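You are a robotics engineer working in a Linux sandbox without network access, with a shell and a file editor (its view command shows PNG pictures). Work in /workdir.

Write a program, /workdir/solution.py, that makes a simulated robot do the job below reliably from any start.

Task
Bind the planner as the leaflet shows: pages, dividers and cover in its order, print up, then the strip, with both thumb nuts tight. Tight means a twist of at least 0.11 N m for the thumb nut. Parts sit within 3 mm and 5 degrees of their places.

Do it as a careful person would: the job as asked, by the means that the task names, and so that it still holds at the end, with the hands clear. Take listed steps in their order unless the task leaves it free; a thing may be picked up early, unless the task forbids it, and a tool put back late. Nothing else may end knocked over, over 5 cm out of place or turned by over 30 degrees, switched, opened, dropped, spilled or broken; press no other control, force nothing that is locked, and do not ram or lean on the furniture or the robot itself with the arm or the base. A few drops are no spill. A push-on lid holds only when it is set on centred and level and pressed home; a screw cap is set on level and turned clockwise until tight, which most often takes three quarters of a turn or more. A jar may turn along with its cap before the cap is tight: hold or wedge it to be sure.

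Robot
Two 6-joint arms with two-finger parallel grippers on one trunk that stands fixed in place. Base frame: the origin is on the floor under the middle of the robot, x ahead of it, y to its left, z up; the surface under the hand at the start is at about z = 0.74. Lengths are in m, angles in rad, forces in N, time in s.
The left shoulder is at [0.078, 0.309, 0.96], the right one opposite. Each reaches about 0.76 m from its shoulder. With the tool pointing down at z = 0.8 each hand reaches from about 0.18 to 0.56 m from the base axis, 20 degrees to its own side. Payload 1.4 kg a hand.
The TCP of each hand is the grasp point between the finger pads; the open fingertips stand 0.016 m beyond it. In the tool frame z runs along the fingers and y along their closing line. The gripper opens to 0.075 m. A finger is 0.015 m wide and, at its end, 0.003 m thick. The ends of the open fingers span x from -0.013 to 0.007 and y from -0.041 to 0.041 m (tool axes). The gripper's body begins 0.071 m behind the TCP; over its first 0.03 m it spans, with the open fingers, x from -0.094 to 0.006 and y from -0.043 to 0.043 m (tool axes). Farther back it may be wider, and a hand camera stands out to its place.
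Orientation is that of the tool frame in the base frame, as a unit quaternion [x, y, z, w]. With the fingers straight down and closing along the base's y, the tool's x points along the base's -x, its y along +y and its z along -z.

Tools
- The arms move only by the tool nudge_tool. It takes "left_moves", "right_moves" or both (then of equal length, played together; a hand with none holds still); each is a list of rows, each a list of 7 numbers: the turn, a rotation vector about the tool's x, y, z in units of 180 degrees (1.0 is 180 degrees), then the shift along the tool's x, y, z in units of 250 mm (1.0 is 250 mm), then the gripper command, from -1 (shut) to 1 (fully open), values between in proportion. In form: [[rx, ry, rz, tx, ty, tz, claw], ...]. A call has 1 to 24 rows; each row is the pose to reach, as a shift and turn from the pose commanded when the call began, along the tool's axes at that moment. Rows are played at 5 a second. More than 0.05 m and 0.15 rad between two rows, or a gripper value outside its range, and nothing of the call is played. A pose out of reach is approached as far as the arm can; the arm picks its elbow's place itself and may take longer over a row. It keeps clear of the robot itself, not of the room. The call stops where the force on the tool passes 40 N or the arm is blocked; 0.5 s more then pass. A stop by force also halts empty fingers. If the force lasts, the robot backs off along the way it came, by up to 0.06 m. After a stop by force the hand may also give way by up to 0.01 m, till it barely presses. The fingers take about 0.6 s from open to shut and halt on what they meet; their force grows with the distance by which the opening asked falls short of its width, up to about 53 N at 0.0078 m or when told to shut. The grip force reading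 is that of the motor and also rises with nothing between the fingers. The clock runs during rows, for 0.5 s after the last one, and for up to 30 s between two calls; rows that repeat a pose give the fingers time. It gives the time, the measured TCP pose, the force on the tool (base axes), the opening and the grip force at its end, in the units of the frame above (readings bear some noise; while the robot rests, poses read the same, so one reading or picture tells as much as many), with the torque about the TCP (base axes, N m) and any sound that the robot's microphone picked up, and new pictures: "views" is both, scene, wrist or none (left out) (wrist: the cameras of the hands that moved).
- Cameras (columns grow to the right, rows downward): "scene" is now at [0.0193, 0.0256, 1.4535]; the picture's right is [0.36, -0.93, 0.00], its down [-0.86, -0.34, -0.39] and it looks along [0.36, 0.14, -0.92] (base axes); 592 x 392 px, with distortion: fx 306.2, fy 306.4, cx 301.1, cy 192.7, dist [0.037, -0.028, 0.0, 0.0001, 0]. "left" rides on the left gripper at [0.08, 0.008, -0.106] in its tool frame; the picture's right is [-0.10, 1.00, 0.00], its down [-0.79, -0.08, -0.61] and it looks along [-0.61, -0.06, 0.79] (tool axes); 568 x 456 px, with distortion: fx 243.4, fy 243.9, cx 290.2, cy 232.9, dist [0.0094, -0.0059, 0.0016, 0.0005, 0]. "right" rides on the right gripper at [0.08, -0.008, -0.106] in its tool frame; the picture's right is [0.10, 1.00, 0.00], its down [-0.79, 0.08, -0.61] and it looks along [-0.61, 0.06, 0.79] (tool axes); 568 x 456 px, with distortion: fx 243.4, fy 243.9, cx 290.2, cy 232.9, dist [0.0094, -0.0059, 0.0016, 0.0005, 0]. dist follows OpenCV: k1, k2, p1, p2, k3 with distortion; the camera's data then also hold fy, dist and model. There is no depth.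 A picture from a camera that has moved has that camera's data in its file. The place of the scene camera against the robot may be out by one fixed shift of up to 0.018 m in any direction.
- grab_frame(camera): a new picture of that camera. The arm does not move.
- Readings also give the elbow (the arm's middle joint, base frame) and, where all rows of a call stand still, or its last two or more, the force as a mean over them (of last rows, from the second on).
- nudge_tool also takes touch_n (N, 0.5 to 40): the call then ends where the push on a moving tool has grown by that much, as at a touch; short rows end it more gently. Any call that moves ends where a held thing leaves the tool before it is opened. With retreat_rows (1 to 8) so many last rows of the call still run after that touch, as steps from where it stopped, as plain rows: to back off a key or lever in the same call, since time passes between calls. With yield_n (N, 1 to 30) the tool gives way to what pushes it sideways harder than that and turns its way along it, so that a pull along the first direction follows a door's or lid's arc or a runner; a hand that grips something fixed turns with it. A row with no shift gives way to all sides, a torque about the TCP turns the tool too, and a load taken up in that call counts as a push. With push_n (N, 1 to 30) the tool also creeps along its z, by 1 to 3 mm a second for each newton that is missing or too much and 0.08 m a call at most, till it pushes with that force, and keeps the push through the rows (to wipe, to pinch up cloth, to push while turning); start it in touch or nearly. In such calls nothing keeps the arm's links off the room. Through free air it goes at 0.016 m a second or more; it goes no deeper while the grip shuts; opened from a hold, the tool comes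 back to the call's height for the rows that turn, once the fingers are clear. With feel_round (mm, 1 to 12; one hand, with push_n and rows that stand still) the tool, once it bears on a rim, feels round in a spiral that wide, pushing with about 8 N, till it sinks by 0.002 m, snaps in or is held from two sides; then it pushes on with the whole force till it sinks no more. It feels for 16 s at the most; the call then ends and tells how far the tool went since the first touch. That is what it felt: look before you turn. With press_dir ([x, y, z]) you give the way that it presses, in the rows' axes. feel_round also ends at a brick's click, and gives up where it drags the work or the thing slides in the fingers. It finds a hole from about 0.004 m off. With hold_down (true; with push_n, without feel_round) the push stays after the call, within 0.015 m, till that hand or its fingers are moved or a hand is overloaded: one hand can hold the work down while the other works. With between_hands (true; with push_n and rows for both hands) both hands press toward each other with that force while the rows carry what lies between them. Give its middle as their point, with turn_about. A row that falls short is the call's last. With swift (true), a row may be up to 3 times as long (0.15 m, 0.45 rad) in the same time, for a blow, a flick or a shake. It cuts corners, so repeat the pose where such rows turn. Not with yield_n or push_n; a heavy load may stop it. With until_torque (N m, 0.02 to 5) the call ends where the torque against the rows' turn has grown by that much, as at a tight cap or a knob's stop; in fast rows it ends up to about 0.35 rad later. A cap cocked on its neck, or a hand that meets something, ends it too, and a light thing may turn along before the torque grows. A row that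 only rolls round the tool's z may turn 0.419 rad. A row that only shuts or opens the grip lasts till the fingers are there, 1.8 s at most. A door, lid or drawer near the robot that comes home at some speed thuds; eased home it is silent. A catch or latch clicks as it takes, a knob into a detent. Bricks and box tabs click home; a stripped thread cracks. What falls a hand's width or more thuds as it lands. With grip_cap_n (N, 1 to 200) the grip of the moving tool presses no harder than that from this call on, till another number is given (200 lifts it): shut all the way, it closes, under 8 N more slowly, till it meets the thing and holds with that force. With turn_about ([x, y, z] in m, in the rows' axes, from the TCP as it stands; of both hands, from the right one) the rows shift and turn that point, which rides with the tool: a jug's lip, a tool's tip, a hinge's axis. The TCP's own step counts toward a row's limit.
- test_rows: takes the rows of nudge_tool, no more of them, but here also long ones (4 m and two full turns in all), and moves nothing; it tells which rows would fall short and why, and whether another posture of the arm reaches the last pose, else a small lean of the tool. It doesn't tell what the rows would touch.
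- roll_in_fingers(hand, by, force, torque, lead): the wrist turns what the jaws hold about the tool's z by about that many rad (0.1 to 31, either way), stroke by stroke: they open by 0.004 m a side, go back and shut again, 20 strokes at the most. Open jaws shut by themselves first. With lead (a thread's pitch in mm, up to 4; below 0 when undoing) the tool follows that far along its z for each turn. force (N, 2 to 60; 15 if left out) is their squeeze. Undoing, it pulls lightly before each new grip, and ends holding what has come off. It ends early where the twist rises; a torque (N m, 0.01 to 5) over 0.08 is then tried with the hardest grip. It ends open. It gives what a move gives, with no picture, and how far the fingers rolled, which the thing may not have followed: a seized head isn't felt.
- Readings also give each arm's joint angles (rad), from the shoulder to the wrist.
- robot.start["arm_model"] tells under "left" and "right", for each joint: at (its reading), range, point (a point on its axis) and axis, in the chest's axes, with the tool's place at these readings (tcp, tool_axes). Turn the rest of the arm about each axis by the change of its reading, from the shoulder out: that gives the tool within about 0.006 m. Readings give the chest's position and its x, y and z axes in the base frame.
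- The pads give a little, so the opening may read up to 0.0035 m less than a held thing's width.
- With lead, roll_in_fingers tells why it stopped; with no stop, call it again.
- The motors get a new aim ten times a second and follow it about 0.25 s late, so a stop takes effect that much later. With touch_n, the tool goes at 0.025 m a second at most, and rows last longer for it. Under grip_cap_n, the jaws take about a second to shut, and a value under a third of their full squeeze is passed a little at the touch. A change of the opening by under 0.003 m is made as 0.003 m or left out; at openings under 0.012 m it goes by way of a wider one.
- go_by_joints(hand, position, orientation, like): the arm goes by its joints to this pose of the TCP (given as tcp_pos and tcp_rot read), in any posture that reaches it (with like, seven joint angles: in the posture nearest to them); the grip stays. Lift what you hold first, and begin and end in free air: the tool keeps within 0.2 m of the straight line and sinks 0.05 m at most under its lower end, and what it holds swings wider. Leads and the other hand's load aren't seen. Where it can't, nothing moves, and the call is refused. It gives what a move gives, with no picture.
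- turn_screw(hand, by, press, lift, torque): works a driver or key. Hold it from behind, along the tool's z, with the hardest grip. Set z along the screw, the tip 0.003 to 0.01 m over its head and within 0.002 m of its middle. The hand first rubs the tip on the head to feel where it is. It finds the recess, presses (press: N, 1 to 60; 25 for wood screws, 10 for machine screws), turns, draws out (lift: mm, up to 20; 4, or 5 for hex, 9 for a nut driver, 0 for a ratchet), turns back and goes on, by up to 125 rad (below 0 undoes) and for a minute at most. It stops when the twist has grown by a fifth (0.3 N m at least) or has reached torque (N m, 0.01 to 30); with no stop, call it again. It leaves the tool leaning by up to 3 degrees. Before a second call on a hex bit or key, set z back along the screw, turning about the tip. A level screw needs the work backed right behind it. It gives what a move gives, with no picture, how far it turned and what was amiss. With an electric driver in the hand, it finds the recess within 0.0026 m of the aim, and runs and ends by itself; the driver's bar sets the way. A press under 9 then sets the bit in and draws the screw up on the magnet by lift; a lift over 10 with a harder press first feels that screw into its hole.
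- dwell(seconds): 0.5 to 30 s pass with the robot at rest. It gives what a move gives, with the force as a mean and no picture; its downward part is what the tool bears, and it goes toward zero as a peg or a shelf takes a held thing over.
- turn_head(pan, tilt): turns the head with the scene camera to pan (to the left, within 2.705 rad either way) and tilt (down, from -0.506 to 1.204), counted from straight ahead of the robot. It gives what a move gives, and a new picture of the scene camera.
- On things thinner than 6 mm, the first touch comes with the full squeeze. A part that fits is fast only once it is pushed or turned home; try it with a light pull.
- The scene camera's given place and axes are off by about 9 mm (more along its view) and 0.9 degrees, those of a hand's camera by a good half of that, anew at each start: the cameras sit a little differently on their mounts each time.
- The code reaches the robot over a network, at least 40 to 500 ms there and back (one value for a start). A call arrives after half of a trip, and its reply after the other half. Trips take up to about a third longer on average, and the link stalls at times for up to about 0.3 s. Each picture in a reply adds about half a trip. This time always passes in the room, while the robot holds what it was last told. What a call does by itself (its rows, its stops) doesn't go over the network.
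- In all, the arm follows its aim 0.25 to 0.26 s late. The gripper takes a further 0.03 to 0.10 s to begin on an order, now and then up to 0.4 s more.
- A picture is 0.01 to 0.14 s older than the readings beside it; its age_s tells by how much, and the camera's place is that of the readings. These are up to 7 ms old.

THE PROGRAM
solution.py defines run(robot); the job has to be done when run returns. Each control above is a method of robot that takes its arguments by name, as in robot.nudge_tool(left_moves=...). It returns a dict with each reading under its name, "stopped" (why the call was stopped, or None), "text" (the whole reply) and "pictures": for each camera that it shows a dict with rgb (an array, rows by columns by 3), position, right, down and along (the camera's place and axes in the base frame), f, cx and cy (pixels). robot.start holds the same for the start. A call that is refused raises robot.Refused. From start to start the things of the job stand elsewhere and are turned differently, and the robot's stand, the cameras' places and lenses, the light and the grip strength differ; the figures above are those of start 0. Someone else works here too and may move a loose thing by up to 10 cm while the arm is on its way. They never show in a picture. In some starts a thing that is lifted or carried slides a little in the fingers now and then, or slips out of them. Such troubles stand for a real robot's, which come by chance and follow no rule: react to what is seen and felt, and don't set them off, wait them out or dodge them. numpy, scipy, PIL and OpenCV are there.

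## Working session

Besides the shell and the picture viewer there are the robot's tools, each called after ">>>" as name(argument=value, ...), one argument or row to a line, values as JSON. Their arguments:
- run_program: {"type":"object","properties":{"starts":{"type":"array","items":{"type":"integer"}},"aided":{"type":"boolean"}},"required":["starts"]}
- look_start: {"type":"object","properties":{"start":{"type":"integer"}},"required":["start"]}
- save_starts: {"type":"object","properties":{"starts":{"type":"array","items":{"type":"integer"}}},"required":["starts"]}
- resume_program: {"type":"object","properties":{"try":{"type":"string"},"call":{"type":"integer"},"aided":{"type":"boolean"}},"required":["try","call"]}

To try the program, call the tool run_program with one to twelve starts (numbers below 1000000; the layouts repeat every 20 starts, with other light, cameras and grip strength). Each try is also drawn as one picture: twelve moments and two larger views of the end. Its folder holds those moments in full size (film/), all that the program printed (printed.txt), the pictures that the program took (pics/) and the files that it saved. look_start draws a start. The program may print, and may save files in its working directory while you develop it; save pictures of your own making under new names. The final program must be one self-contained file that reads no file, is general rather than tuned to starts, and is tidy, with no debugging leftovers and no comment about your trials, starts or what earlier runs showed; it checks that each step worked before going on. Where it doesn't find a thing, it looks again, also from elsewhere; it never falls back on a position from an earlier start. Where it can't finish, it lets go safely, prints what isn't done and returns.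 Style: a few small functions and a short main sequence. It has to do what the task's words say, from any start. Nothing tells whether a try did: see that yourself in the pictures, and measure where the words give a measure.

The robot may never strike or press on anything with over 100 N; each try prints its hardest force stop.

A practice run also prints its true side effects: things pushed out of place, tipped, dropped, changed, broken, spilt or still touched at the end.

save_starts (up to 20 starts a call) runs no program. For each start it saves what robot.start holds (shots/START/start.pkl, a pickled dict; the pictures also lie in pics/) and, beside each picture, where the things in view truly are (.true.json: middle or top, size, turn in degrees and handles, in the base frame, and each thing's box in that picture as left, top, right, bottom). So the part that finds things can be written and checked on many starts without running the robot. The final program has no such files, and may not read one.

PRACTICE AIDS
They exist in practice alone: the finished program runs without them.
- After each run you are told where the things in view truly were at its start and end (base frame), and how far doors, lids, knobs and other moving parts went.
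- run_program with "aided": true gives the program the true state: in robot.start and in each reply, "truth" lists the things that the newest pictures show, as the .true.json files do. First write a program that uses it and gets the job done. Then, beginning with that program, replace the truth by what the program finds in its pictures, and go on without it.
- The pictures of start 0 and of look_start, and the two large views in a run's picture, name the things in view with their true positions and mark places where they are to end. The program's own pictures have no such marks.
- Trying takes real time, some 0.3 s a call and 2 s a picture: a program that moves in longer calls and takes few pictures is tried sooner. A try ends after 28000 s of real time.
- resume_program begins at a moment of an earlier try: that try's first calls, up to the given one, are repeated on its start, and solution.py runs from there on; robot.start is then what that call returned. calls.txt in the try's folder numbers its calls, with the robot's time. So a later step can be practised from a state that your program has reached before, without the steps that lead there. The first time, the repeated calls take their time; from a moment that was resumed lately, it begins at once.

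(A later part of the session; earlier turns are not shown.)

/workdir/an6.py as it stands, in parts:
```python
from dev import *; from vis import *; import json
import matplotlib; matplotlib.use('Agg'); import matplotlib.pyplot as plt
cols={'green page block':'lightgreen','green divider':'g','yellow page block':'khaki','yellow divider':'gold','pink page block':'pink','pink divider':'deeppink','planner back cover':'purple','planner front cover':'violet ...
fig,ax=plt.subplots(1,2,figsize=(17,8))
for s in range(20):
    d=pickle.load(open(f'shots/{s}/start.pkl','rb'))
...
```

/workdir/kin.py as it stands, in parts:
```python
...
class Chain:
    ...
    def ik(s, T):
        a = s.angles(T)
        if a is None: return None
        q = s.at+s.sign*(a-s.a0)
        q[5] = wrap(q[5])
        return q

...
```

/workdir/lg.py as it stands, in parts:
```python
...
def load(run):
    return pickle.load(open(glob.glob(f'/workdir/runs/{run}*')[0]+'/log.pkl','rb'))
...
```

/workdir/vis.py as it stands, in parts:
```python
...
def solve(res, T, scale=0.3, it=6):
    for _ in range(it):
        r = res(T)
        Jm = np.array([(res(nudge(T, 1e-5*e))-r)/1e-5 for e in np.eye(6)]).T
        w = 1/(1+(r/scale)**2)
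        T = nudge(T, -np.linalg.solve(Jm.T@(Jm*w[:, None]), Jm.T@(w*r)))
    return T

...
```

View /workdir/v/a.png

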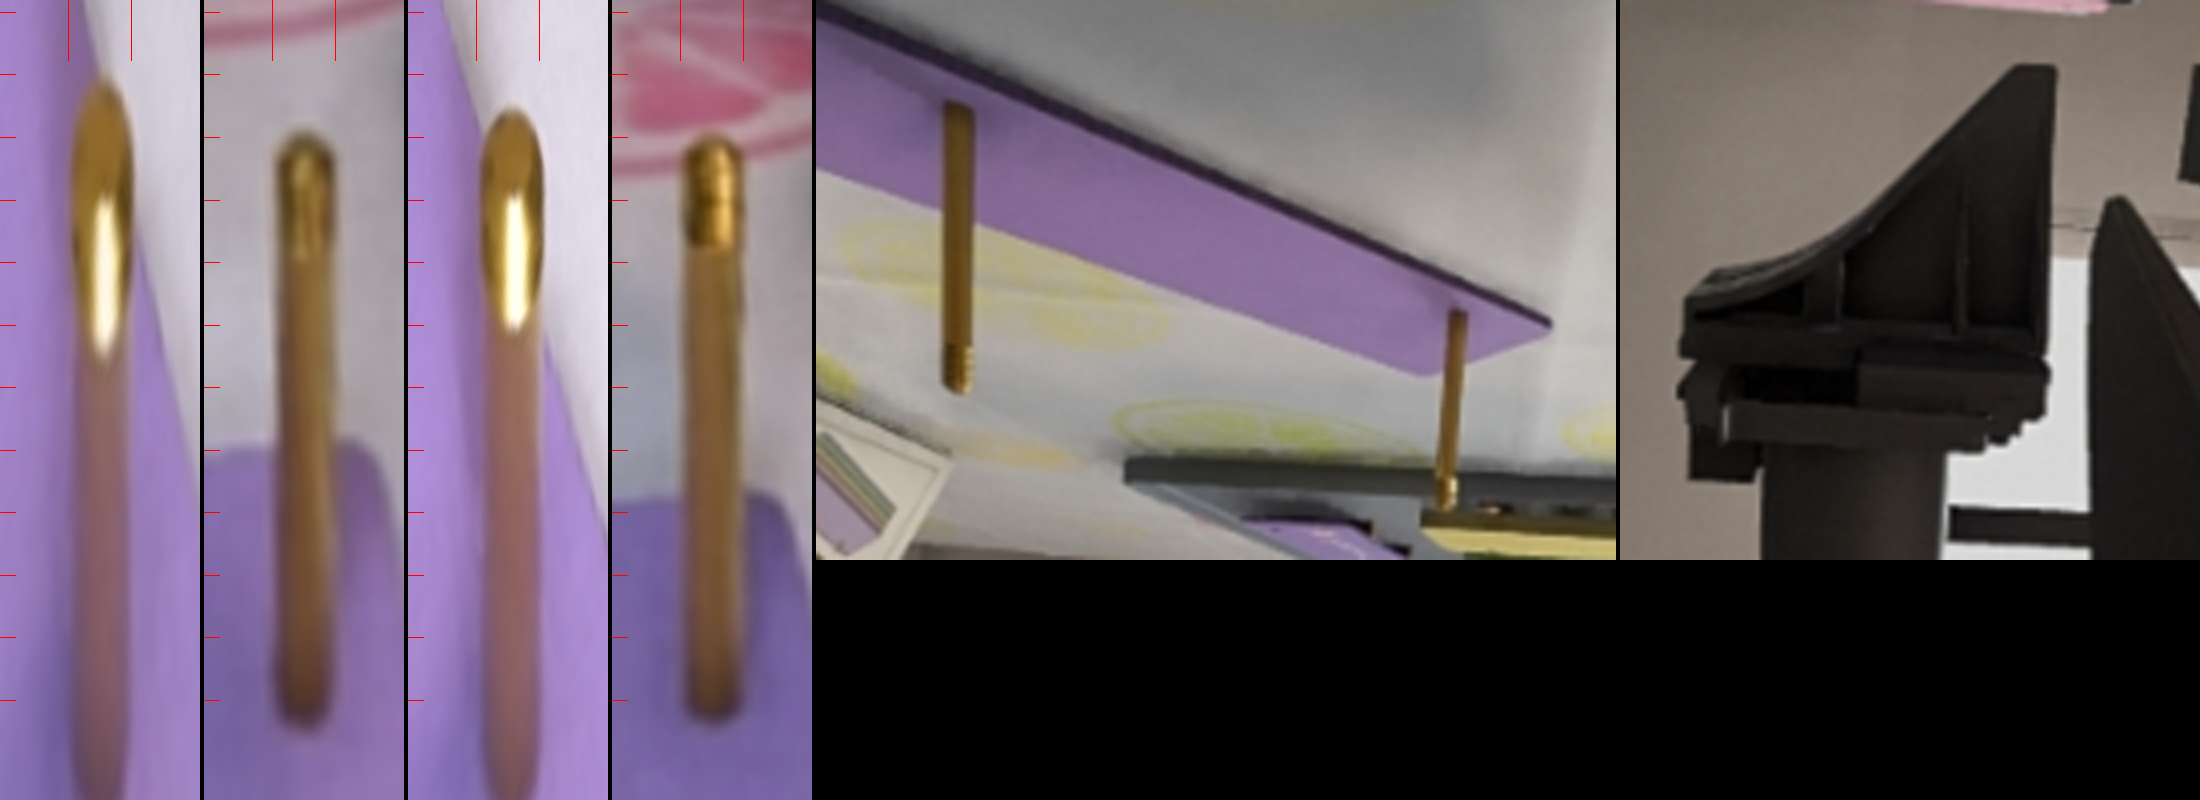

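```bash
cd /workdir; python3 - <<'EOF'
s=open('an6.py').read()
s=s.replace("import matplotlib; matplotlib.use('Agg'); import matplotlib.pyplot as plt\n","D={}\n").replace("fig,ax=plt.subplots(1,2,figsize=(17,8))\n","")
s=s[:s.index("            mk=")]+"""            D.setdefault((n,c=='scene'),[]).append([l[0]-l[1],l[2]-l[1],np.log(k.max())])
for k in sorted(D):
    v=np.array(D[k]); print('%-22s'%k[0],'scene' if k[1] else 'hand ',len(v),' '.join('[%5.2f %5.2f %5.2f]'%tuple(np.percentile(v[:,i],[8,50,92])) for i in range(3)))
"""
open('an6.py','w').write(s)
EOF
python3 an6.py
```

```text
Traceback (most recent call last):
  File "/workdir/an6.py", line 16, in <module>
    v=pic.at(uv[ok])
  File "/workdir/vis.py", line 23, in at
    return np.stack([map_coordinates(img[..., c], [u[:, 1], u[:, 0]], order=1, mode='nearest') for c in range(img.shape[2])], -1).reshape(*sh, -1)
           ~~~~~~~~~~~~~~~~~~~~~~~~~~~~~~~~~~~~~~~~~~~~~~~~~~~~~~~~~~~~~~~~~~~~~~~~~~~~~~~~~~~~~~~~~~~~~~~~~~~~~~~~~~~~~~~~~~~~~~~~~~~~~~^^^^^^^^^
ValueError: cannot reshape array of size 0 into shape (0,newaxis)
```

```bash
cd /workdir; sed -i 's/        v=pic.at(uv\[ok\])/        if ok.sum()<300: continue\n        v=pic.at(uv[ok])/' an6.py; python3 an6.py
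```

```text
binding strip          hand  1 [ 0.19  0.19  0.19] [-0.22 -0.22 -0.22] [-0.97 -0.97 -0.97]
binding strip          scene 20 [ 0.03  0.20  0.27] [-0.40 -0.30 -0.06] [-1.30 -0.75 -0.23]
brown divider tray     scene 19 [ 0.21  0.27  0.31] [-0.33 -0.29 -0.21] [-0.82 -0.62 -0.46]
green divider          hand  10 [-0.60 -0.57 -0.51] [-0.50 -0.46 -0.41] [-0.55 -0.38 -0.27]
green divider          scene 20 [-0.61 -0.57 -0.52] [-0.51 -0.46 -0.41] [-0.56 -0.34 -0.15]
green page block       hand  4 [-0.26 -0.26 -0.24] [-0.21 -0.19 -0.17] [-0.21 -0.03  0.02]
green page block       scene 20 [-0.28 -0.26 -0.24] [-0.19 -0.18 -0.16] [-0.26  0.04  0.12]
grey page tray         scene 19 [-0.04 -0.02  0.03] [ 0.01  0.05  0.08] [-0.79 -0.55 -0.39]
pink divider           hand  13 [ 0.56  0.61  0.70] [ 0.13  0.24  0.28] [-0.21 -0.11  0.13]
pink divider           scene 20 [ 0.57  0.62  0.67] [ 0.17  0.23  0.29] [-0.18 -0.05  0.07]
pink page block        hand  4 [ 0.25  0.28  0.30] [ 0.09  0.12  0.14] [-0.01  0.04  0.11]
pink page block        scene 20 [ 0.03  0.26  0.32] [ 0.03  0.12  0.15] [-0.83  0.07  0.20]
planner back cover     hand  3 [ 0.20  0.20  0.22] [ 0.35  0.36  0.38] [-0.12 -0.11 -0.10]
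planner back cover     scene 20 [ 0.16  0.19  0.21] [ 0.33  0.37  0.40] [-0.17 -0.09 -0.04]
planner front cover    scene 20 [ 0.12  0.16  0.20] [ 0.29  0.34  0.41] [-0.34 -0.06  0.03]
yellow divider         hand  13 [ 0.12  0.16  0.21] [-1.23 -1.18 -0.84] [-0.10  0.06  0.12]
yellow divider         scene 20 [ 0.12  0.15  0.18] [-1.23 -1.19 -1.09] [-0.08  0.09  0.12]
yellow page block      hand  7 [ 0.05  0.06  0.08] [-0.49 -0.45 -0.43] [-0.05  0.08  0.13]
yellow page block      scene 20 [ 0.03  0.04  0.07] [-0.46 -0.44 -0.42] [-0.10  0.11  0.19]
```

```bash
cd /workdir
cat > an4b.py <<'EOF'
from dev import *; from vis import *; from lg import *
st,log=load('007')
C=Chain(st['arm_model']['left'],np.array(st['chest position']))
q0=C.ik(log[0]['cmd'])
for mode in ('fast','slow','pulse','creep'):
    M=[e for e in log if isinstance(e['tag'],tuple) and e['tag'][0]==mode]
    p=np.array([e['r']['left_tcp_pos'] for e in M])*1000
    k=np.arange(len(p)); A=np.c_[k,k*0+1]
    r=p-A@np.linalg.lstsq(A,p,rcond=None)[0]
    print(mode,r.std(0).round(2))
    if mode=='creep': print(np.diff(p,axis=0).T.round(1))
print([np.round(e['r']['left_wrist_force'],1).tolist() for e in M[-5:]])
EOF
python3 an4b.py
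```

```text
fast [0.51 0.72 0.58]
slow [0.66 0.34 0.82]
pulse [0.7  0.44 0.87]
creep [1.55 0.58 1.3 ]
[[ 1.1  1.4  0.1  1.1  0.1 -0.3  0.2 -0.5  0.4 -0.2 -0.5 -0.2 -0.1 -0.5  0.4 -1.2 -1.2 -0.2 -0.2 -0.4 -0.4 -0.2 -1.  -1.5 -0.1 -0.6  0.  -0.4  0.4]
 [-0.6 -0.4  0.  -0.9 -0.5 -0.1 -0.2 -0.4 -0.4 -0.4  0.3 -0.3  0.1  0.1 -0.2  0.   0.1  0.   0.1 -0.3 -0.7 -0.3  0.1  0.3 -0.2 -0.8 -0.2 -1.3 -0.1]
 [-0.3 -0.3  0.  -0.4 -0.2  0.1 -0.2 -0.3 -0.1 -0.3 -1.  -0.8 -0.3 -0.8 -0.3 -1.1 -1.2 -0.1 -1.4 -0.7  0.  -0.1 -1.6 -3.1 -0.1 -0.8 -0.1 -0.2 -0.3]]
[[-0.9, 0.3, 0.5], [-0.9, 0.8, 1.9], [-0.3, 0.6, 1.0], [-1.0, -0.1, 0.8], [0.1, 0.3, 1.7]]
```

```bash
mkdir -p /workdir/src; cd /workdir; cat > src/10_head.py <<'EOF'
"""Binds the post-bound planner: threads pages, dividers, cover and strip on the posts and screws the nuts tight.

Poses are 4x4 matrices in the base frame. A part's frame lies in the middle of its top face, x along its
length and y toward its holes. A hand's frame has the tool's axes and lies between the fingertips.
"""
import itertools
from dataclasses import dataclass

import cv2
import numpy as np
from scipy.ndimage import gaussian_filter1d
from scipy.optimize import least_squares
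from scipy.spatial.transform import Rotation

TABLE = 0.74
RAILS = TABLE + 0.012
POST_TOP = TABLE + 0.0475
LENGTH, HOLE_X, HOLE_RADIUS, CORNER = 0.150, 0.052, 0.003, 0.004
NUT_RADIUS, NUT_HEIGHT = 0.010, 0.0135
OPEN = 0.075

# Colours against the white cloth: log(red / green), log(blue / green), log(brightness).
TINTS = {
    "pale green": (-0.26, -0.18, 0.0), "green": (-0.57, -0.46, -0.35),
    "pale yellow": (0.05, -0.44, 0.1), "yellow": (0.15, -1.15, 0.05),
    "pale pink": (0.27, 0.12, 0.05), "pink": (0.62, 0.23, -0.08),
    "purple": (0.18, 0.36, -0.1), "brown": (0.27, -0.29, -0.65), "wood": (0.27, -0.52, -0.25),
    "white": (0.0, 0.0, 0.0), "grey": (0.0, 0.02, -0.8),
}


@dataclass(eq=False)
class Part:
    name: str
    tint: str
    thick: float
    width: float = 0.056
    hole_y: float = 0.018
    pose: np.ndarray = None


class Trouble(Exception):
    """A step did not work out."""


# ---------------------------------------------------------------- geometry

def turn(vector):
    return cv2.Rodrigues(np.array(vector, float))[0]


def turn_of(matrix):
    return Rotation.from_matrix(matrix[:3, :3]).as_rotvec()


def frame(position=(0, 0, 0), axes=None):
    pose = np.eye(4)
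    pose[:3, 3] = position
    if axes is not None:
        pose[:3, :3] = axes
    return pose


def inverse(pose):
    return frame(-pose[:3, :3].T @ pose[:3, 3], pose[:3, :3].T)


def step_of(numbers):
    """The pose given by a shift and a rotation vector."""
    return frame(numbers[:3], turn(numbers[3:6]))


def numbers_of(pose):
    return np.r_[pose[:3, 3], turn_of(pose)]


def apply(pose, points):
    return np.asarray(points) @ pose[:3, :3].T + pose[:3, 3]


def flat(x, y, z, yaw):
    return frame((x, y, z), turn((0, 0, yaw)))


def yaw_of(pose):
    return np.arctan2(pose[1, 0], pose[0, 0])


def tilt_of(pose):
    return np.arccos(min(1.0, abs(pose[2, 2])))


def levelled(pose, z=None):
    return flat(pose[0, 3], pose[1, 3], pose[2, 3] if z is None else z, yaw_of(pose))


def raised(pose, height):
    return frame((0, 0, height)) @ pose


def apart(a, b):
    return np.linalg.norm(a[:2, 3] - b[:2, 3])


def between(a, b, share):
    swing = turn(share * turn_of(b[:3, :3] @ a[:3, :3].T))
    return frame(a[:3, 3] + share * (b[:3, 3] - a[:3, 3]), swing @ a[:3, :3])


def wrap(angle):
    return (angle + np.pi) % (2 * np.pi) - np.pi


def squared_up(axes):
    return Rotation.from_matrix(np.array(axes, float).T).as_matrix()


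HALF_TURN = flat(0, 0, 0, np.pi)
JOINTS = [0, 1, 3, 4, 5, 6]


class Chain:
    """Kinematics of one arm: a turret, three joints in an upright plane, a sideways lean and a roll."""

    def __init__(self, model, chest):
        self.at = np.array(model["at"])[JOINTS]
        self.low, self.high = np.array(model["range"])[JOINTS].T
        self.points = np.array(model["point"])[JOINTS] + chest
        self.axes = np.array([a / np.linalg.norm(a) for a in np.array(model["axis"])[JOINTS]])
        self.home = frame(np.array(model["tcp"]) + chest, squared_up(model["tool_axes"]))
        p = self.points
        wrist = p[5] + self.axes[5] * ((p[4] - p[5]) @ self.axes[5])
        self.wrist = apply(inverse(self.home), wrist)
        self.links = np.linalg.norm([(p[1] - p[0]) * (1, 1, 0), p[2] - p[1], p[3] - p[2], wrist - p[3]], axis=1)
        self.zero = self.angles(self.home)
        self.signs = np.array([np.sign(self.angles(self.forward(self.at + 0.05 * e)) - self.zero) @ e
                               for e in np.eye(6)])

    def forward(self, joints):
        pose = np.eye(4)
        for point, axis, angle in zip(self.points, self.axes, joints - self.at):
            swing = turn(axis * angle)
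            pose = pose @ frame(point - swing @ point, swing)
        return pose @ self.home

    def angles(self, pose):
        offset, upper, fore, last = self.links
        wrist = apply(pose, self.wrist)
        dx, dy = wrist[:2] - self.points[0, :2]
        turret = np.arctan2(dy, dx)
        axes = turn((0, 0, -turret)) @ pose[:3, :3]
        dip = np.arctan2(axes[0, 2], axes[2, 2]) % (2 * np.pi)
        across = np.array([np.cos(dip), 0, -np.sin(dip)]) @ axes
        out = np.hypot(dx, dy) - offset - last * np.sin(dip)
        up = wrist[2] - self.points[1, 2] - last * np.cos(dip)
        bend = np.arccos(np.clip((out ** 2 + up ** 2 - upper ** 2 - fore ** 2) / (2 * upper * fore), -1, 1))
        shoulder = np.arctan2(out, up) - np.arctan2(fore * np.sin(bend), upper + fore * np.cos(bend))
        lean = np.arcsin(np.clip(axes[1, 2], -1, 1))
        return np.array([turret, shoulder, bend, dip - shoulder - bend, lean, np.arctan2(across[1], across[0])])

    def backward(self, pose):
        return self.at + self.signs * (self.angles(pose) - self.zero)

    def room(self, joints):
        """How far (rad) the nearest joint is from its stop, or the elbow from being nearly straight."""
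        bend = self.zero[2] + joints[2] - self.at[2]
        return min((joints - self.low).min(), (self.high - joints).min(), 0.5 * (bend - 0.15))
EOF
cat > src/20_vision.py <<'EOF'


# ---------------------------------------------------------------- pictures

def camera_pose(shot):
    return frame(shot["position"], squared_up([shot["right"], shot["down"], shot["along"]]))


class Picture:
    """One picture with the camera's pose, its colours and the pixels that are hidden by the hand."""

    def __init__(self, shot, pose, white=None):
        self.rgb, self.pose = shot["rgb"].astype(np.float32), pose
        self.focal, self.middle = np.array([shot["f"], shot["fy"]]), np.array([shot["cx"], shot["cy"]])
        self.lens = np.array(shot["dist"], float)
        self.free = np.ones(self.rgb.shape[:2], np.float32)
        self.white = white

    def project(self, points):
        p = apply(inverse(self.pose), points)
        depth = np.maximum(p[..., 2], 1e-3)
        x, y = p[..., 0] / depth, p[..., 1] / depth
        k1, k2, p1, p2, k3 = self.lens
        r = np.minimum(x * x + y * y, 2.5)
        gain = 1 + r * (k1 + r * (k2 + r * k3))
        bent = [x * gain + 2 * p1 * x * y + p2 * (r + 2 * x * x), y * gain + p1 * (r + 2 * y * y) + 2 * p2 * x * y]
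        return np.stack(bent, -1) * self.focal + self.middle

    def hide(self, corners, margin=3):
        hull = cv2.convexHull(np.clip(self.project(corners), -3000, 3000).round().astype(np.int32))
        cv2.fillConvexPoly(self.free, hull, 0)
        cv2.polylines(self.free, [hull], True, 0, 2 * margin)

    def find_white(self):
        """The colour of the table cloth in this picture."""
        pixels = self.project(grid(np.array([0.45, 0.15]), 0.6, 0.005, TABLE) * (0.35, 1, 1) + (0.3, 0, 0))
        rgb = sample(self.rgb, pixels)[sample(self.free, pixels) > 0.9]
        rgb = rgb[rgb.max(1) < 250]
        return np.median(rgb[rgb.min(1) >= np.percentile(rgb.min(1), 80)], 0)

    def tints(self):
        log = np.log(cv2.GaussianBlur(self.rgb, (0, 0), 0.7) / self.white + 0.03)
        return np.dstack([log[..., 0] - log[..., 1], log[..., 2] - log[..., 1], log.max(2)])

    def likeness(self, tint):
        """For each pixel, from 0 to 1, how much it looks like that tint rather than any other."""
        tints = self.tints()
        odds = {name: np.exp(-np.linalg.norm((tints - np.float32(t)) * np.float32((25, 25, 5)), axis=2)) + 1e-12
                for name, t in TINTS.items()}
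        total = sum(odds.values()) + 1e-5
        if tint != "wood":
            return odds[tint] / total
        brownish = (odds["wood"] + odds["brown"]) / total
        around = cv2.blur(brownish * tints[..., 2], (61, 61)) / (cv2.blur(brownish, (61, 61)) + 1e-3)
        return brownish * np.clip(0.55 + 2.5 * (tints[..., 2] - around), 0.3, 1)


def sample(image, pixels):
    places = np.clip(pixels, -9, 2000).astype(np.float32).reshape(len(pixels), -1, 2)
    return cv2.remap(image, places, None, cv2.INTER_LINEAR).reshape(pixels.shape[:-1] + image.shape[2:])


def grid(middle, radius, spacing, z):
    ticks = np.arange(-radius, radius, spacing)
    x, y = np.meshgrid(middle[0] + ticks, middle[1] + ticks)
    return np.dstack([x, y, np.full_like(x, z)])


def outline_kernel(part, yaw, spacing):
    """Weights that add up a part's face and take off the band around it."""
    half = int(0.092 / spacing)
    x, y = np.meshgrid(*[np.arange(-half, half + 1) * spacing] * 2)
    along, across = x * np.cos(yaw) + y * np.sin(yaw), y * np.cos(yaw) - x * np.sin(yaw)
    beyond = np.maximum(abs(along) - LENGTH / 2, abs(across) - part.width / 2)
    face, band = beyond < 0, (beyond > 0.002) & (beyond < 0.010)
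    return np.float32(face / face.sum()), np.float32(band / band.sum())


def find_shapes(picture, part, middle, radius, z, count=1):
    """The best places (score, level pose) for the part's outline within a radius; either way round."""
    spacing = 0.002
    points = grid(middle, radius + 0.09, spacing, z)
    pixels = picture.project(points)
    free = sample(picture.free, pixels)
    evidence = (sample(picture.likeness(part.tint), pixels) - 0.5) * free
    yaws = np.radians(np.arange(0, 180, 4))
    scores = np.array([cv2.filter2D(evidence, -1, np.subtract(*outline_kernel(part, yaw, spacing)),
                                    borderType=cv2.BORDER_CONSTANT) for yaw in yaws])
    scores[:, np.linalg.norm(points[..., :2] - middle, axis=2) > radius] = -1
    found = []
    for _ in range(count):
        k, row, column = np.unravel_index(scores.argmax(), scores.shape)
        found.append((float(scores[k, row, column]), flat(*points[row, column], yaws[k])))
        scores[:, np.linalg.norm(points - points[row, column], axis=2) < 0.05] = -1
    return found


def rim(part):
    """Points on the edge of the part's top face, and the outward direction at each."""
    x, y = LENGTH / 2 - CORNER, part.width / 2 - CORNER
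    rows = [(u, s * y, 0, s) for s in (1, -1) for u in np.linspace(-x, x, 40)]
    rows += [(s * x, v, s, 0) for s in (1, -1) for v in np.linspace(-y, y, int(part.width / 0.0025))]
    rows += [(s * x, t * y, s * np.cos(a), t * np.sin(a))
             for s in (1, -1) for t in (1, -1) for a in (0.3, 0.65, 0.95, 1.3)]
    rows = np.array(rows)
    normals = np.c_[rows[:, 2:], np.zeros(len(rows))]
    return np.c_[rows[:, :2], np.zeros(len(rows))] + CORNER * normals, normals


def holes(part):
    return np.array([(s * HOLE_X, part.hole_y, 0) for s in (-1, 1)])


def circle(count):
    angles = np.arange(count) * 2 * np.pi / count
    return np.c_[np.cos(angles), np.sin(angles), np.zeros(count)]


def hole_rims(part):
    ring = circle(16)
    return np.vstack([hole + HOLE_RADIUS * ring for hole in holes(part)]), np.vstack([-ring, -ring])


def find_edges(picture, image, pose, points, normals, reach):
    """Looks across each edge point for the steepest change nearby; gives its pixel, direction and strength."""
    pixels = picture.project(apply(pose, points))
    tangent = picture.project(apply(pose, points + 1e-3 * np.cross((0, 0, 1), normals))) - pixels
    tangent /= np.linalg.norm(tangent, axis=1)[:, None] + 1e-9
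    out = tangent[:, ::-1] * (1, -1)
    out *= np.sign(((picture.project(apply(pose, points + 1e-3 * normals)) - pixels) * out).sum(1))[:, None]
    ticks = np.arange(-reach - 2, reach + 2.01, 0.25)
    line = pixels[:, None] + ticks[:, None] * out[:, None]
    profile = sum(sample(image, line + k * tangent[:, None]) for k in (-0.7, 0, 0.7)) / 3
    slope = 4 * gaussian_filter1d(profile, 2.0, axis=1, order=1)
    steep = np.linalg.norm(slope, axis=2) if slope.ndim == 3 else np.maximum(-slope, 0)
    steep *= sample(picture.free, line) > 0.99
    peak = (steep >= np.roll(steep, 1, 1)) & (steep > np.roll(steep, -1, 1)) & (abs(ticks) <= reach)
    k = np.clip((steep * peak * np.exp(-(ticks / reach) ** 2)).argmax(1), 1, len(ticks) - 2)
    before, here, after = (steep[np.arange(len(k)), k + d] for d in (-1, 0, 1))
    shift = ticks[k] + 0.25 * np.clip(0.5 * (before - after) / np.minimum(before - 2 * here + after, -1e-6), -1, 1)
    seen = sample(picture.free, pixels) > 0.99
    return pixels + shift[:, None] * out, out, here * (before > 0) * (after > 0) * peak.any(1) * seen


def settle(picture, pose, expected, spread, points, pixels, out, weights, slack):
    """The pose that puts the points on the found edges, held toward the expected pose within the spread."""
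    def misses(p):
        return ((picture.project(apply(p, points)) - pixels) * out).sum(1)

    for _ in range(5):
        miss = misses(pose)
        slopes = np.array([misses(pose @ step_of(1e-5 * e)) - miss for e in np.eye(6)]).T / 1e-5
        trust = weights / (1 + (miss / slack) ** 2) / (0.6 + slack) ** 2
        pull = numbers_of(inverse(pose) @ expected) / np.square(spread)
        normal = slopes.T @ (slopes * trust[:, None]) + np.diag(1 / np.square(spread))
        pose = pose @ step_of(np.linalg.solve(normal, pull - slopes.T @ (trust * miss)))
    return pose, misses(pose)


def spreads(side, height, tilt, yaw):
    return np.array([side, side, height, tilt, tilt, yaw])


def fit_part(picture, part, expected, spread, reaches=(12, 6, 3), punched=False):
    """Fits the part's edges near the expected pose. Gives the pose and the share of seen edge points that agree."""
    pose, likeness = expected, picture.likeness(part.tint)
    points, normals = rim(part)
    for reach in reaches:
        facing = ((apply(inverse(pose), picture.pose[:3, 3]) - points) * normals).sum(1) > 0
        shape = points - np.outer(facing, (0, 0, part.thick))
        pixels, out, strength = find_edges(picture, likeness, pose, shape, normals, reach)
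        pose, _ = settle(picture, pose, expected, spread, shape, pixels, out, 1.0 * (strength > 0.06), reach / 4)
    if punched:
        points, normals = (np.vstack(pair) for pair in zip((points, normals), hole_rims(part)))
    for reach in (2.5, 1.5):
        facing = ((apply(inverse(pose), picture.pose[:3, 3]) - points) * normals).sum(1) > 0
        top, foot = (picture.project(apply(pose, points - (0, 0, z))) for z in (0, part.thick))
        pixels, out, _ = find_edges(picture, picture.rgb, pose, points, normals, reach)
        flank = facing * abs(((foot - top) * out).sum(1))
        shape = points - np.outer((flank > 0) & (flank < 2.5), (0, 0, part.thick / 2))
        pixels, out, strength = find_edges(picture, picture.rgb, pose, shape, normals, reach)
        weights = (strength > 4) / (1 + np.minimum(flank, 2))
        pose, miss = settle(picture, pose, expected, spread, shape, pixels, out, weights, 0.35)
    seen = sample(picture.free, top) > 0.99
    return pose, ((abs(miss) < 0.8) & (strength > 4)).sum() / max(seen.sum(), 20)


def right_way_round(picture, part, pose, post=0.0):
    """The pose or its half turn, whichever shows the holes (or posts that high) where they belong."""
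    marks = []
    for candidate in (pose, pose @ HALF_TURN):
        spots = np.array([hole + (0, 0, z) for hole in holes(part) for z in np.linspace(0, 0.7 * post, 6)])
        pixels, beside = (picture.project(apply(candidate, spots + (0, y, 0))) for y in (0, -0.007))
        around = sample(picture.rgb, beside)
        change = np.linalg.norm(sample(picture.rgb, pixels) - around, axis=1) / (np.linalg.norm(around, axis=1) + 1)
        marks.append(np.mean(change * sample(picture.free, pixels) * sample(picture.free, beside)))
    return (pose if marks[0] >= marks[1] else pose @ HALF_TURN), abs(marks[0] - marks[1])


def box(pose, part, grow=0.0):
    """The corners of the part at that pose."""
    halves = (LENGTH / 2 + grow, part.width / 2 + grow)
    return apply(pose, [(x * halves[0], y * halves[1], z) for x in (1, -1) for y in (1, -1) for z in (0, -part.thick)])


def finger_corners(side, opening):
    """The corners of one finger in the hand's frame."""
    rows = [(0.006, 0, 0), (0.006, 0.003, 0), (-0.004, 0, 0), (-0.004, 0.003, 0), (-0.05, 0, -0.048),
            (-0.09, 0, -0.08), (0.006, 0, -0.085), (0.006, 0.032, -0.072), (-0.05, 0.032, -0.072)]
    return (np.array(rows) + (0, opening / 2, 0)) * (1, side, 1)


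PALM = np.array([(x, y, z) for x in (0.008, -0.094) for y in (0.075, -0.075) for z in (-0.082, -0.125)])
EOF
cat > build.py <<'EOF'
import glob,sys
src=''.join(open(f).read() for f in sorted(glob.glob('/workdir/src/*.py')))
open('/workdir/core.py','w').write(src)
if len(sys.argv)>1:
    if sys.argv[1]=='final': open('/workdir/solution.py','w').write(src)
    else: open('/workdir/solution.py','w').write(src+'\n\n'+open('/workdir/devwrap.py').read()+'\n\n'+open(sys.argv[1]).read()+'\n\nrun = logged(run)\n')
EOF
python3 build.py; cat > t1.py <<'EOF'
from core import *; from lg import *; import json,time
np.set_printoptions(precision=4, suppress=True, linewidth=160)
parts={'green page block':Part('gP','pale green',.008),'green divider':Part('gD','green',.002),'yellow page block':Part('yP','pale yellow',.008),'yellow divider':Part('yD','yellow',.002),'pink page block':Part('pP','pale pink',.008),'pink divider':Part('pD','pink',.002),'planner front cover':Part('fc','purple',.002),'planner back cover':Part('bc','purple',.0025),'binding strip':Part('st','wood',.005,.018,0)}
if __name__=='__main__':
  for s in range(20):
    d=pickle.load(open(f'shots/{s}/start.pkl','rb'))
    tr={t['name']:t for t in json.load(open(f'shots/{s}/pics/000_scene.true.json'))['things']}
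    p=d['pictures']['scene']; pic=Picture(p,camera_pose(p)); pic.white=pic.find_white()
    out=[]; t0=time.time()
    for n,part in parts.items():
        t=tr[n]
        F=find_shapes(pic,part,np.array([.45,.2]),.6,.755,3)
        e=[np.linalg.norm(f[1][:2,3]-t['centre'][:2]) for f in F]; k=int(np.argmin(e))
        out.append('%s %d:%.2f/%.2f e%2.0f'%(part.name,k,F[k][0],max(f[0] for i,f in enumerate(F) if i!=k and not(part.tint=='purple' and i<2)),e[k]*1000))
    print(s,' '.join(out),'%.0fs'%(time.time()-t0))
EOF
python3 t1.py
```

```text
0 gP 0:0.75/0.43 e16 gD 0:0.94/0.57 e 7 yP 0:0.81/0.53 e17 yD 0:0.85/0.55 e 3 pP 0:0.76/0.42 e16 pD 0:0.90/0.57 e 5 fc 1:0.73/0.47 e17 bc 0:0.86/0.47 e 7 st 0:0.51/0.41 e16 48s
1 gP 0:0.89/0.50 e12 gD 0:0.90/0.54 e 8 yP 0:0.87/0.51 e10 yD 0:0.89/0.53 e 9 pP 0:0.83/0.46 e14 pD 0:0.93/0.56 e10 fc 0:0.75/0.43 e15 bc 1:0.73/0.43 e15 st 0:0.47/0.43 e 7 52s
2 gP 0:0.80/0.65 e 5 gD 0:0.94/0.55 e21 yP 0:0.82/0.51 e 5 yD 0:0.87/0.51 e18 pP 0:0.75/0.42 e 3 pD 0:0.91/0.55 e21 fc 1:0.72/0.50 e 5 bc 0:0.90/0.50 e17 st 1:0.45/0.54 e16 47s
3 gP 0:0.84/0.48 e12 gD 0:0.83/0.56 e 2 yP 0:0.86/0.47 e12 yD 0:0.87/0.49 e 1 pP 0:0.71/0.42 e13 pD 0:0.89/0.54 e 1 fc 1:0.67/0.44 e10 bc 0:0.82/0.44 e 1 st 2:0.38/0.42 e141 55s
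4 gP 0:0.65/0.37 e14 gD 0:0.92/0.52 e 8 yP 0:0.70/0.37 e11 yD 0:0.85/0.49 e11 pP 0:0.60/0.44 e14 pD 0:0.92/0.55 e11 fc 1:0.69/0.46 e11 bc 0:0.83/0.46 e10 st 0:0.46/0.34 e 7 45s
5 gP 0:0.84/0.44 e17 gD 0:0.89/0.52 e18 yP 0:0.83/0.43 e17 yD 0:0.87/0.49 e13 pP 0:0.70/0.38 e20 pD 0:0.91/0.52 e14 fc 1:0.76/0.45 e12 bc 0:0.77/0.45 e 2 st 0:0.51/0.44 e16 51s
6 gP 0:0.73/0.43 e21 gD 0:0.78/0.45 e13 yP 0:0.75/0.45 e23 yD 0:0.88/0.51 e15 pP 0:0.57/0.38 e22 pD 0:0.62/0.49 e14 fc 1:0.64/0.48 e22 bc 0:0.83/0.48 e15 st 1:0.38/0.41 e82 51s
7 gP 0:0.67/0.40 e22 gD 0:0.90/0.56 e10 yP 0:0.50/0.36 e15 yD 0:0.72/0.51 e 3 pP 1:0.49/0.53 e36 pD 0:0.80/0.55 e 4 fc 0:0.88/0.48 e296 bc 0:0.88/0.48 e 9 st 0:0.42/0.39 e25 41s
8 gP 0:0.85/0.64 e13 gD 0:0.94/0.54 e13 yP 0:0.80/0.56 e12 yD 0:0.86/0.50 e14 pP 0:0.76/0.45 e13 pD 0:0.91/0.54 e13 fc 1:0.71/0.48 e11 bc 0:0.84/0.48 e14 st 1:0.37/0.38 e206 46s
9 gP 0:0.83/0.61 e13 gD 0:0.93/0.54 e12 yP 0:0.87/0.52 e11 yD 0:0.91/0.52 e 9 pP 0:0.74/0.42 e14 pD 0:0.93/0.55 e11 fc 1:0.71/0.47 e 9 bc 0:0.83/0.47 e 9 st 0:0.38/0.36 e 9 41sTraceback (most recent call last):
  File "/workdir/t1.py", line 14, in <module>
    out.append('%s %d:%.2f/%.2f e%2.0f'%(part.name,k,F[k][0],max(f[0] for i,f in enumerate(F) if i!=k and not(part.tint=='purple' and i<2)),e[k]*1000))
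                                                             ~~~^^^^^^^^^^^^^^^^^^^^^^^^^^^^^^^^^^^^^^^^^^^^^^^^^^^^^^^^^^^^^^^^^^^^^^^^^^^
ValueError: max() iterable argument is empty
```

```bash
cd /workdir && ls && cat src/10_head.py
```

```text
__pycache__
an1.py
an2.py
an3.py
an4.py
an4b.py
an5.py
an6.py
build.py
core.py
dev.py
kin.py
lg.py
pics
runs
shots
solution.py
src
start0
t1.py
v
view.py
vis.py
"""Binds the post-bound planner: threads pages, dividers, cover and strip on the posts and screws the nuts tight.

Poses are 4x4 matrices in the base frame. A part's frame lies in the middle of its top face, x along its
length and y toward its holes. A hand's frame has the tool's axes and lies between the fingertips.
"""
import itertools
from dataclasses import dataclass

import cv2
import numpy as np
from scipy.ndimage import gaussian_filter1d
from scipy.optimize import least_squares
from scipy.spatial.transform import Rotation

TABLE = 0.74
RAILS = TABLE + 0.012
POST_TOP = TABLE + 0.0475
LENGTH, HOLE_X, HOLE_RADIUS, CORNER = 0.150, 0.052, 0.003, 0.004
NUT_RADIUS, NUT_HEIGHT = 0.010, 0.0135
OPEN = 0.075

# Colours against the white cloth: log(red / green), log(blue / green), log(brightness).
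TINTS = {
    "pale green": (-0.26, -0.18, 0.0), "green": (-0.57, -0.46, -0.35),
    "pale yellow": (0.05, -0.44, 0.1), "yellow": (0.15, -1.15, 0.05),
    "pale pink": (0.27, 0.12, 0.05), "pink": (0.62, 0.23, -0.08),
    "purple": (0.18, 0.36, -0.1), "brown": (0.27, -0.29, -0.65), "wood": (0.27, -0.52, -0.25),
    "white": (0.0, 0.0, 0.0), "grey": (0.0, 0.02, -0.8),
}


@dataclass(eq=False)
class Part:
    name: str
    tint: str
    thick: float
    width: float = 0.056
    hole_y: float = 0.018
    pose: np.ndarray = None


class Trouble(Exception):
    """A step did not work out."""


# ---------------------------------------------------------------- geometry

def turn(vector):
    return cv2.Rodrigues(np.array(vector, float))[0]


def turn_of(matrix):
    return Rotation.from_matrix(matrix[:3, :3]).as_rotvec()


def frame(position=(0, 0, 0), axes=None):
    pose = np.eye(4)
    pose[:3, 3] = position
    if axes is not None:
        pose[:3, :3] = axes
    return pose


def inverse(pose):
    return frame(-pose[:3, :3].T @ pose[:3, 3], pose[:3, :3].T)


def step_of(numbers):
    """The pose given by a shift and a rotation vector."""
    return frame(numbers[:3], turn(numbers[3:6]))


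def numbers_of(pose):
    return np.r_[pose[:3, 3], turn_of(pose)]


def apply(pose, points):
    return np.asarray(points) @ pose[:3, :3].T + pose[:3, 3]


def flat(x, y, z, yaw):
    return frame((x, y, z), turn((0, 0, yaw)))


def yaw_of(pose):
    return np.arctan2(pose[1, 0], pose[0, 0])


def tilt_of(pose):
    return np.arccos(min(1.0, abs(pose[2, 2])))


def levelled(pose, z=None):
    return flat(pose[0, 3], pose[1, 3], pose[2, 3] if z is None else z, yaw_of(pose))


def raised(pose, height):
    return frame((0, 0, height)) @ pose


def apart(a, b):
    return np.linalg.norm(a[:2, 3] - b[:2, 3])


def between(a, b, share):
    swing = turn(share * turn_of(b[:3, :3] @ a[:3, :3].T))
    return frame(a[:3, 3] + share * (b[:3, 3] - a[:3, 3]), swing @ a[:3, :3])


def wrap(angle):
    return (angle + np.pi) % (2 * np.pi) - np.pi


def squared_up(axes):
    return Rotation.from_matrix(np.array(axes, float).T).as_matrix()


HALF_TURN = flat(0, 0, 0, np.pi)
JOINTS = [0, 1, 3, 4, 5, 6]


class Chain:
    """Kinematics of one arm: a turret, three joints in an upright plane, a sideways lean and a roll."""

    def __init__(self, model, chest):
        self.at = np.array(model["at"])[JOINTS]
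        self.low, self.high = np.array(model["range"])[JOINTS].T
        self.points = np.array(model["point"])[JOINTS] + chest
        self.axes = np.array([a / np.linalg.norm(a) for a in np.array(model["axis"])[JOINTS]])
        self.home = frame(np.array(model["tcp"]) + chest, squared_up(model["tool_axes"]))
        p = self.points
        wrist = p[5] + self.axes[5] * ((p[4] - p[5]) @ self.axes[5])
        self.wrist = apply(inverse(self.home), wrist)
        self.links = np.linalg.norm([(p[1] - p[0]) * (1, 1, 0), p[2] - p[1], p[3] - p[2], wrist - p[3]], axis=1)
        self.zero = self.angles(self.home)
        self.signs = np.array([np.sign(self.angles(self.forward(self.at + 0.05 * e)) - self.zero) @ e
                               for e in np.eye(6)])

    def forward(self, joints):
        pose = np.eye(4)
        for point, axis, angle in zip(self.points, self.axes, joints - self.at):
            swing = turn(axis * angle)
            pose = pose @ frame(point - swing @ point, swing)
        return pose @ self.home

    def angles(self, pose):
        offset, upper, fore, last = self.links
        wrist = apply(pose, self.wrist)
        dx, dy = wrist[:2] - self.points[0, :2]
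        turret = np.arctan2(dy, dx)
        axes = turn((0, 0, -turret)) @ pose[:3, :3]
        dip = np.arctan2(axes[0, 2], axes[2, 2]) % (2 * np.pi)
        across = np.array([np.cos(dip), 0, -np.sin(dip)]) @ axes
        out = np.hypot(dx, dy) - offset - last * np.sin(dip)
        up = wrist[2] - self.points[1, 2] - last * np.cos(dip)
        bend = np.arccos(np.clip((out ** 2 + up ** 2 - upper ** 2 - fore ** 2) / (2 * upper * fore), -1, 1))
        shoulder = np.arctan2(out, up) - np.arctan2(fore * np.sin(bend), upper + fore * np.cos(bend))
        lean = np.arcsin(np.clip(axes[1, 2], -1, 1))
        return np.array([turret, shoulder, bend, dip - shoulder - bend, lean, np.arctan2(across[1], across[0])])

    def backward(self, pose):
        return self.at + self.signs * (self.angles(pose) - self.zero)

    def room(self, joints):
        """How far (rad) the nearest joint is from its stop, or the elbow from being nearly straight."""
        bend = self.zero[2] + joints[2] - self.at[2]
        return min((joints - self.low).min(), (self.high - joints).min(), 0.5 * (bend - 0.15))
```

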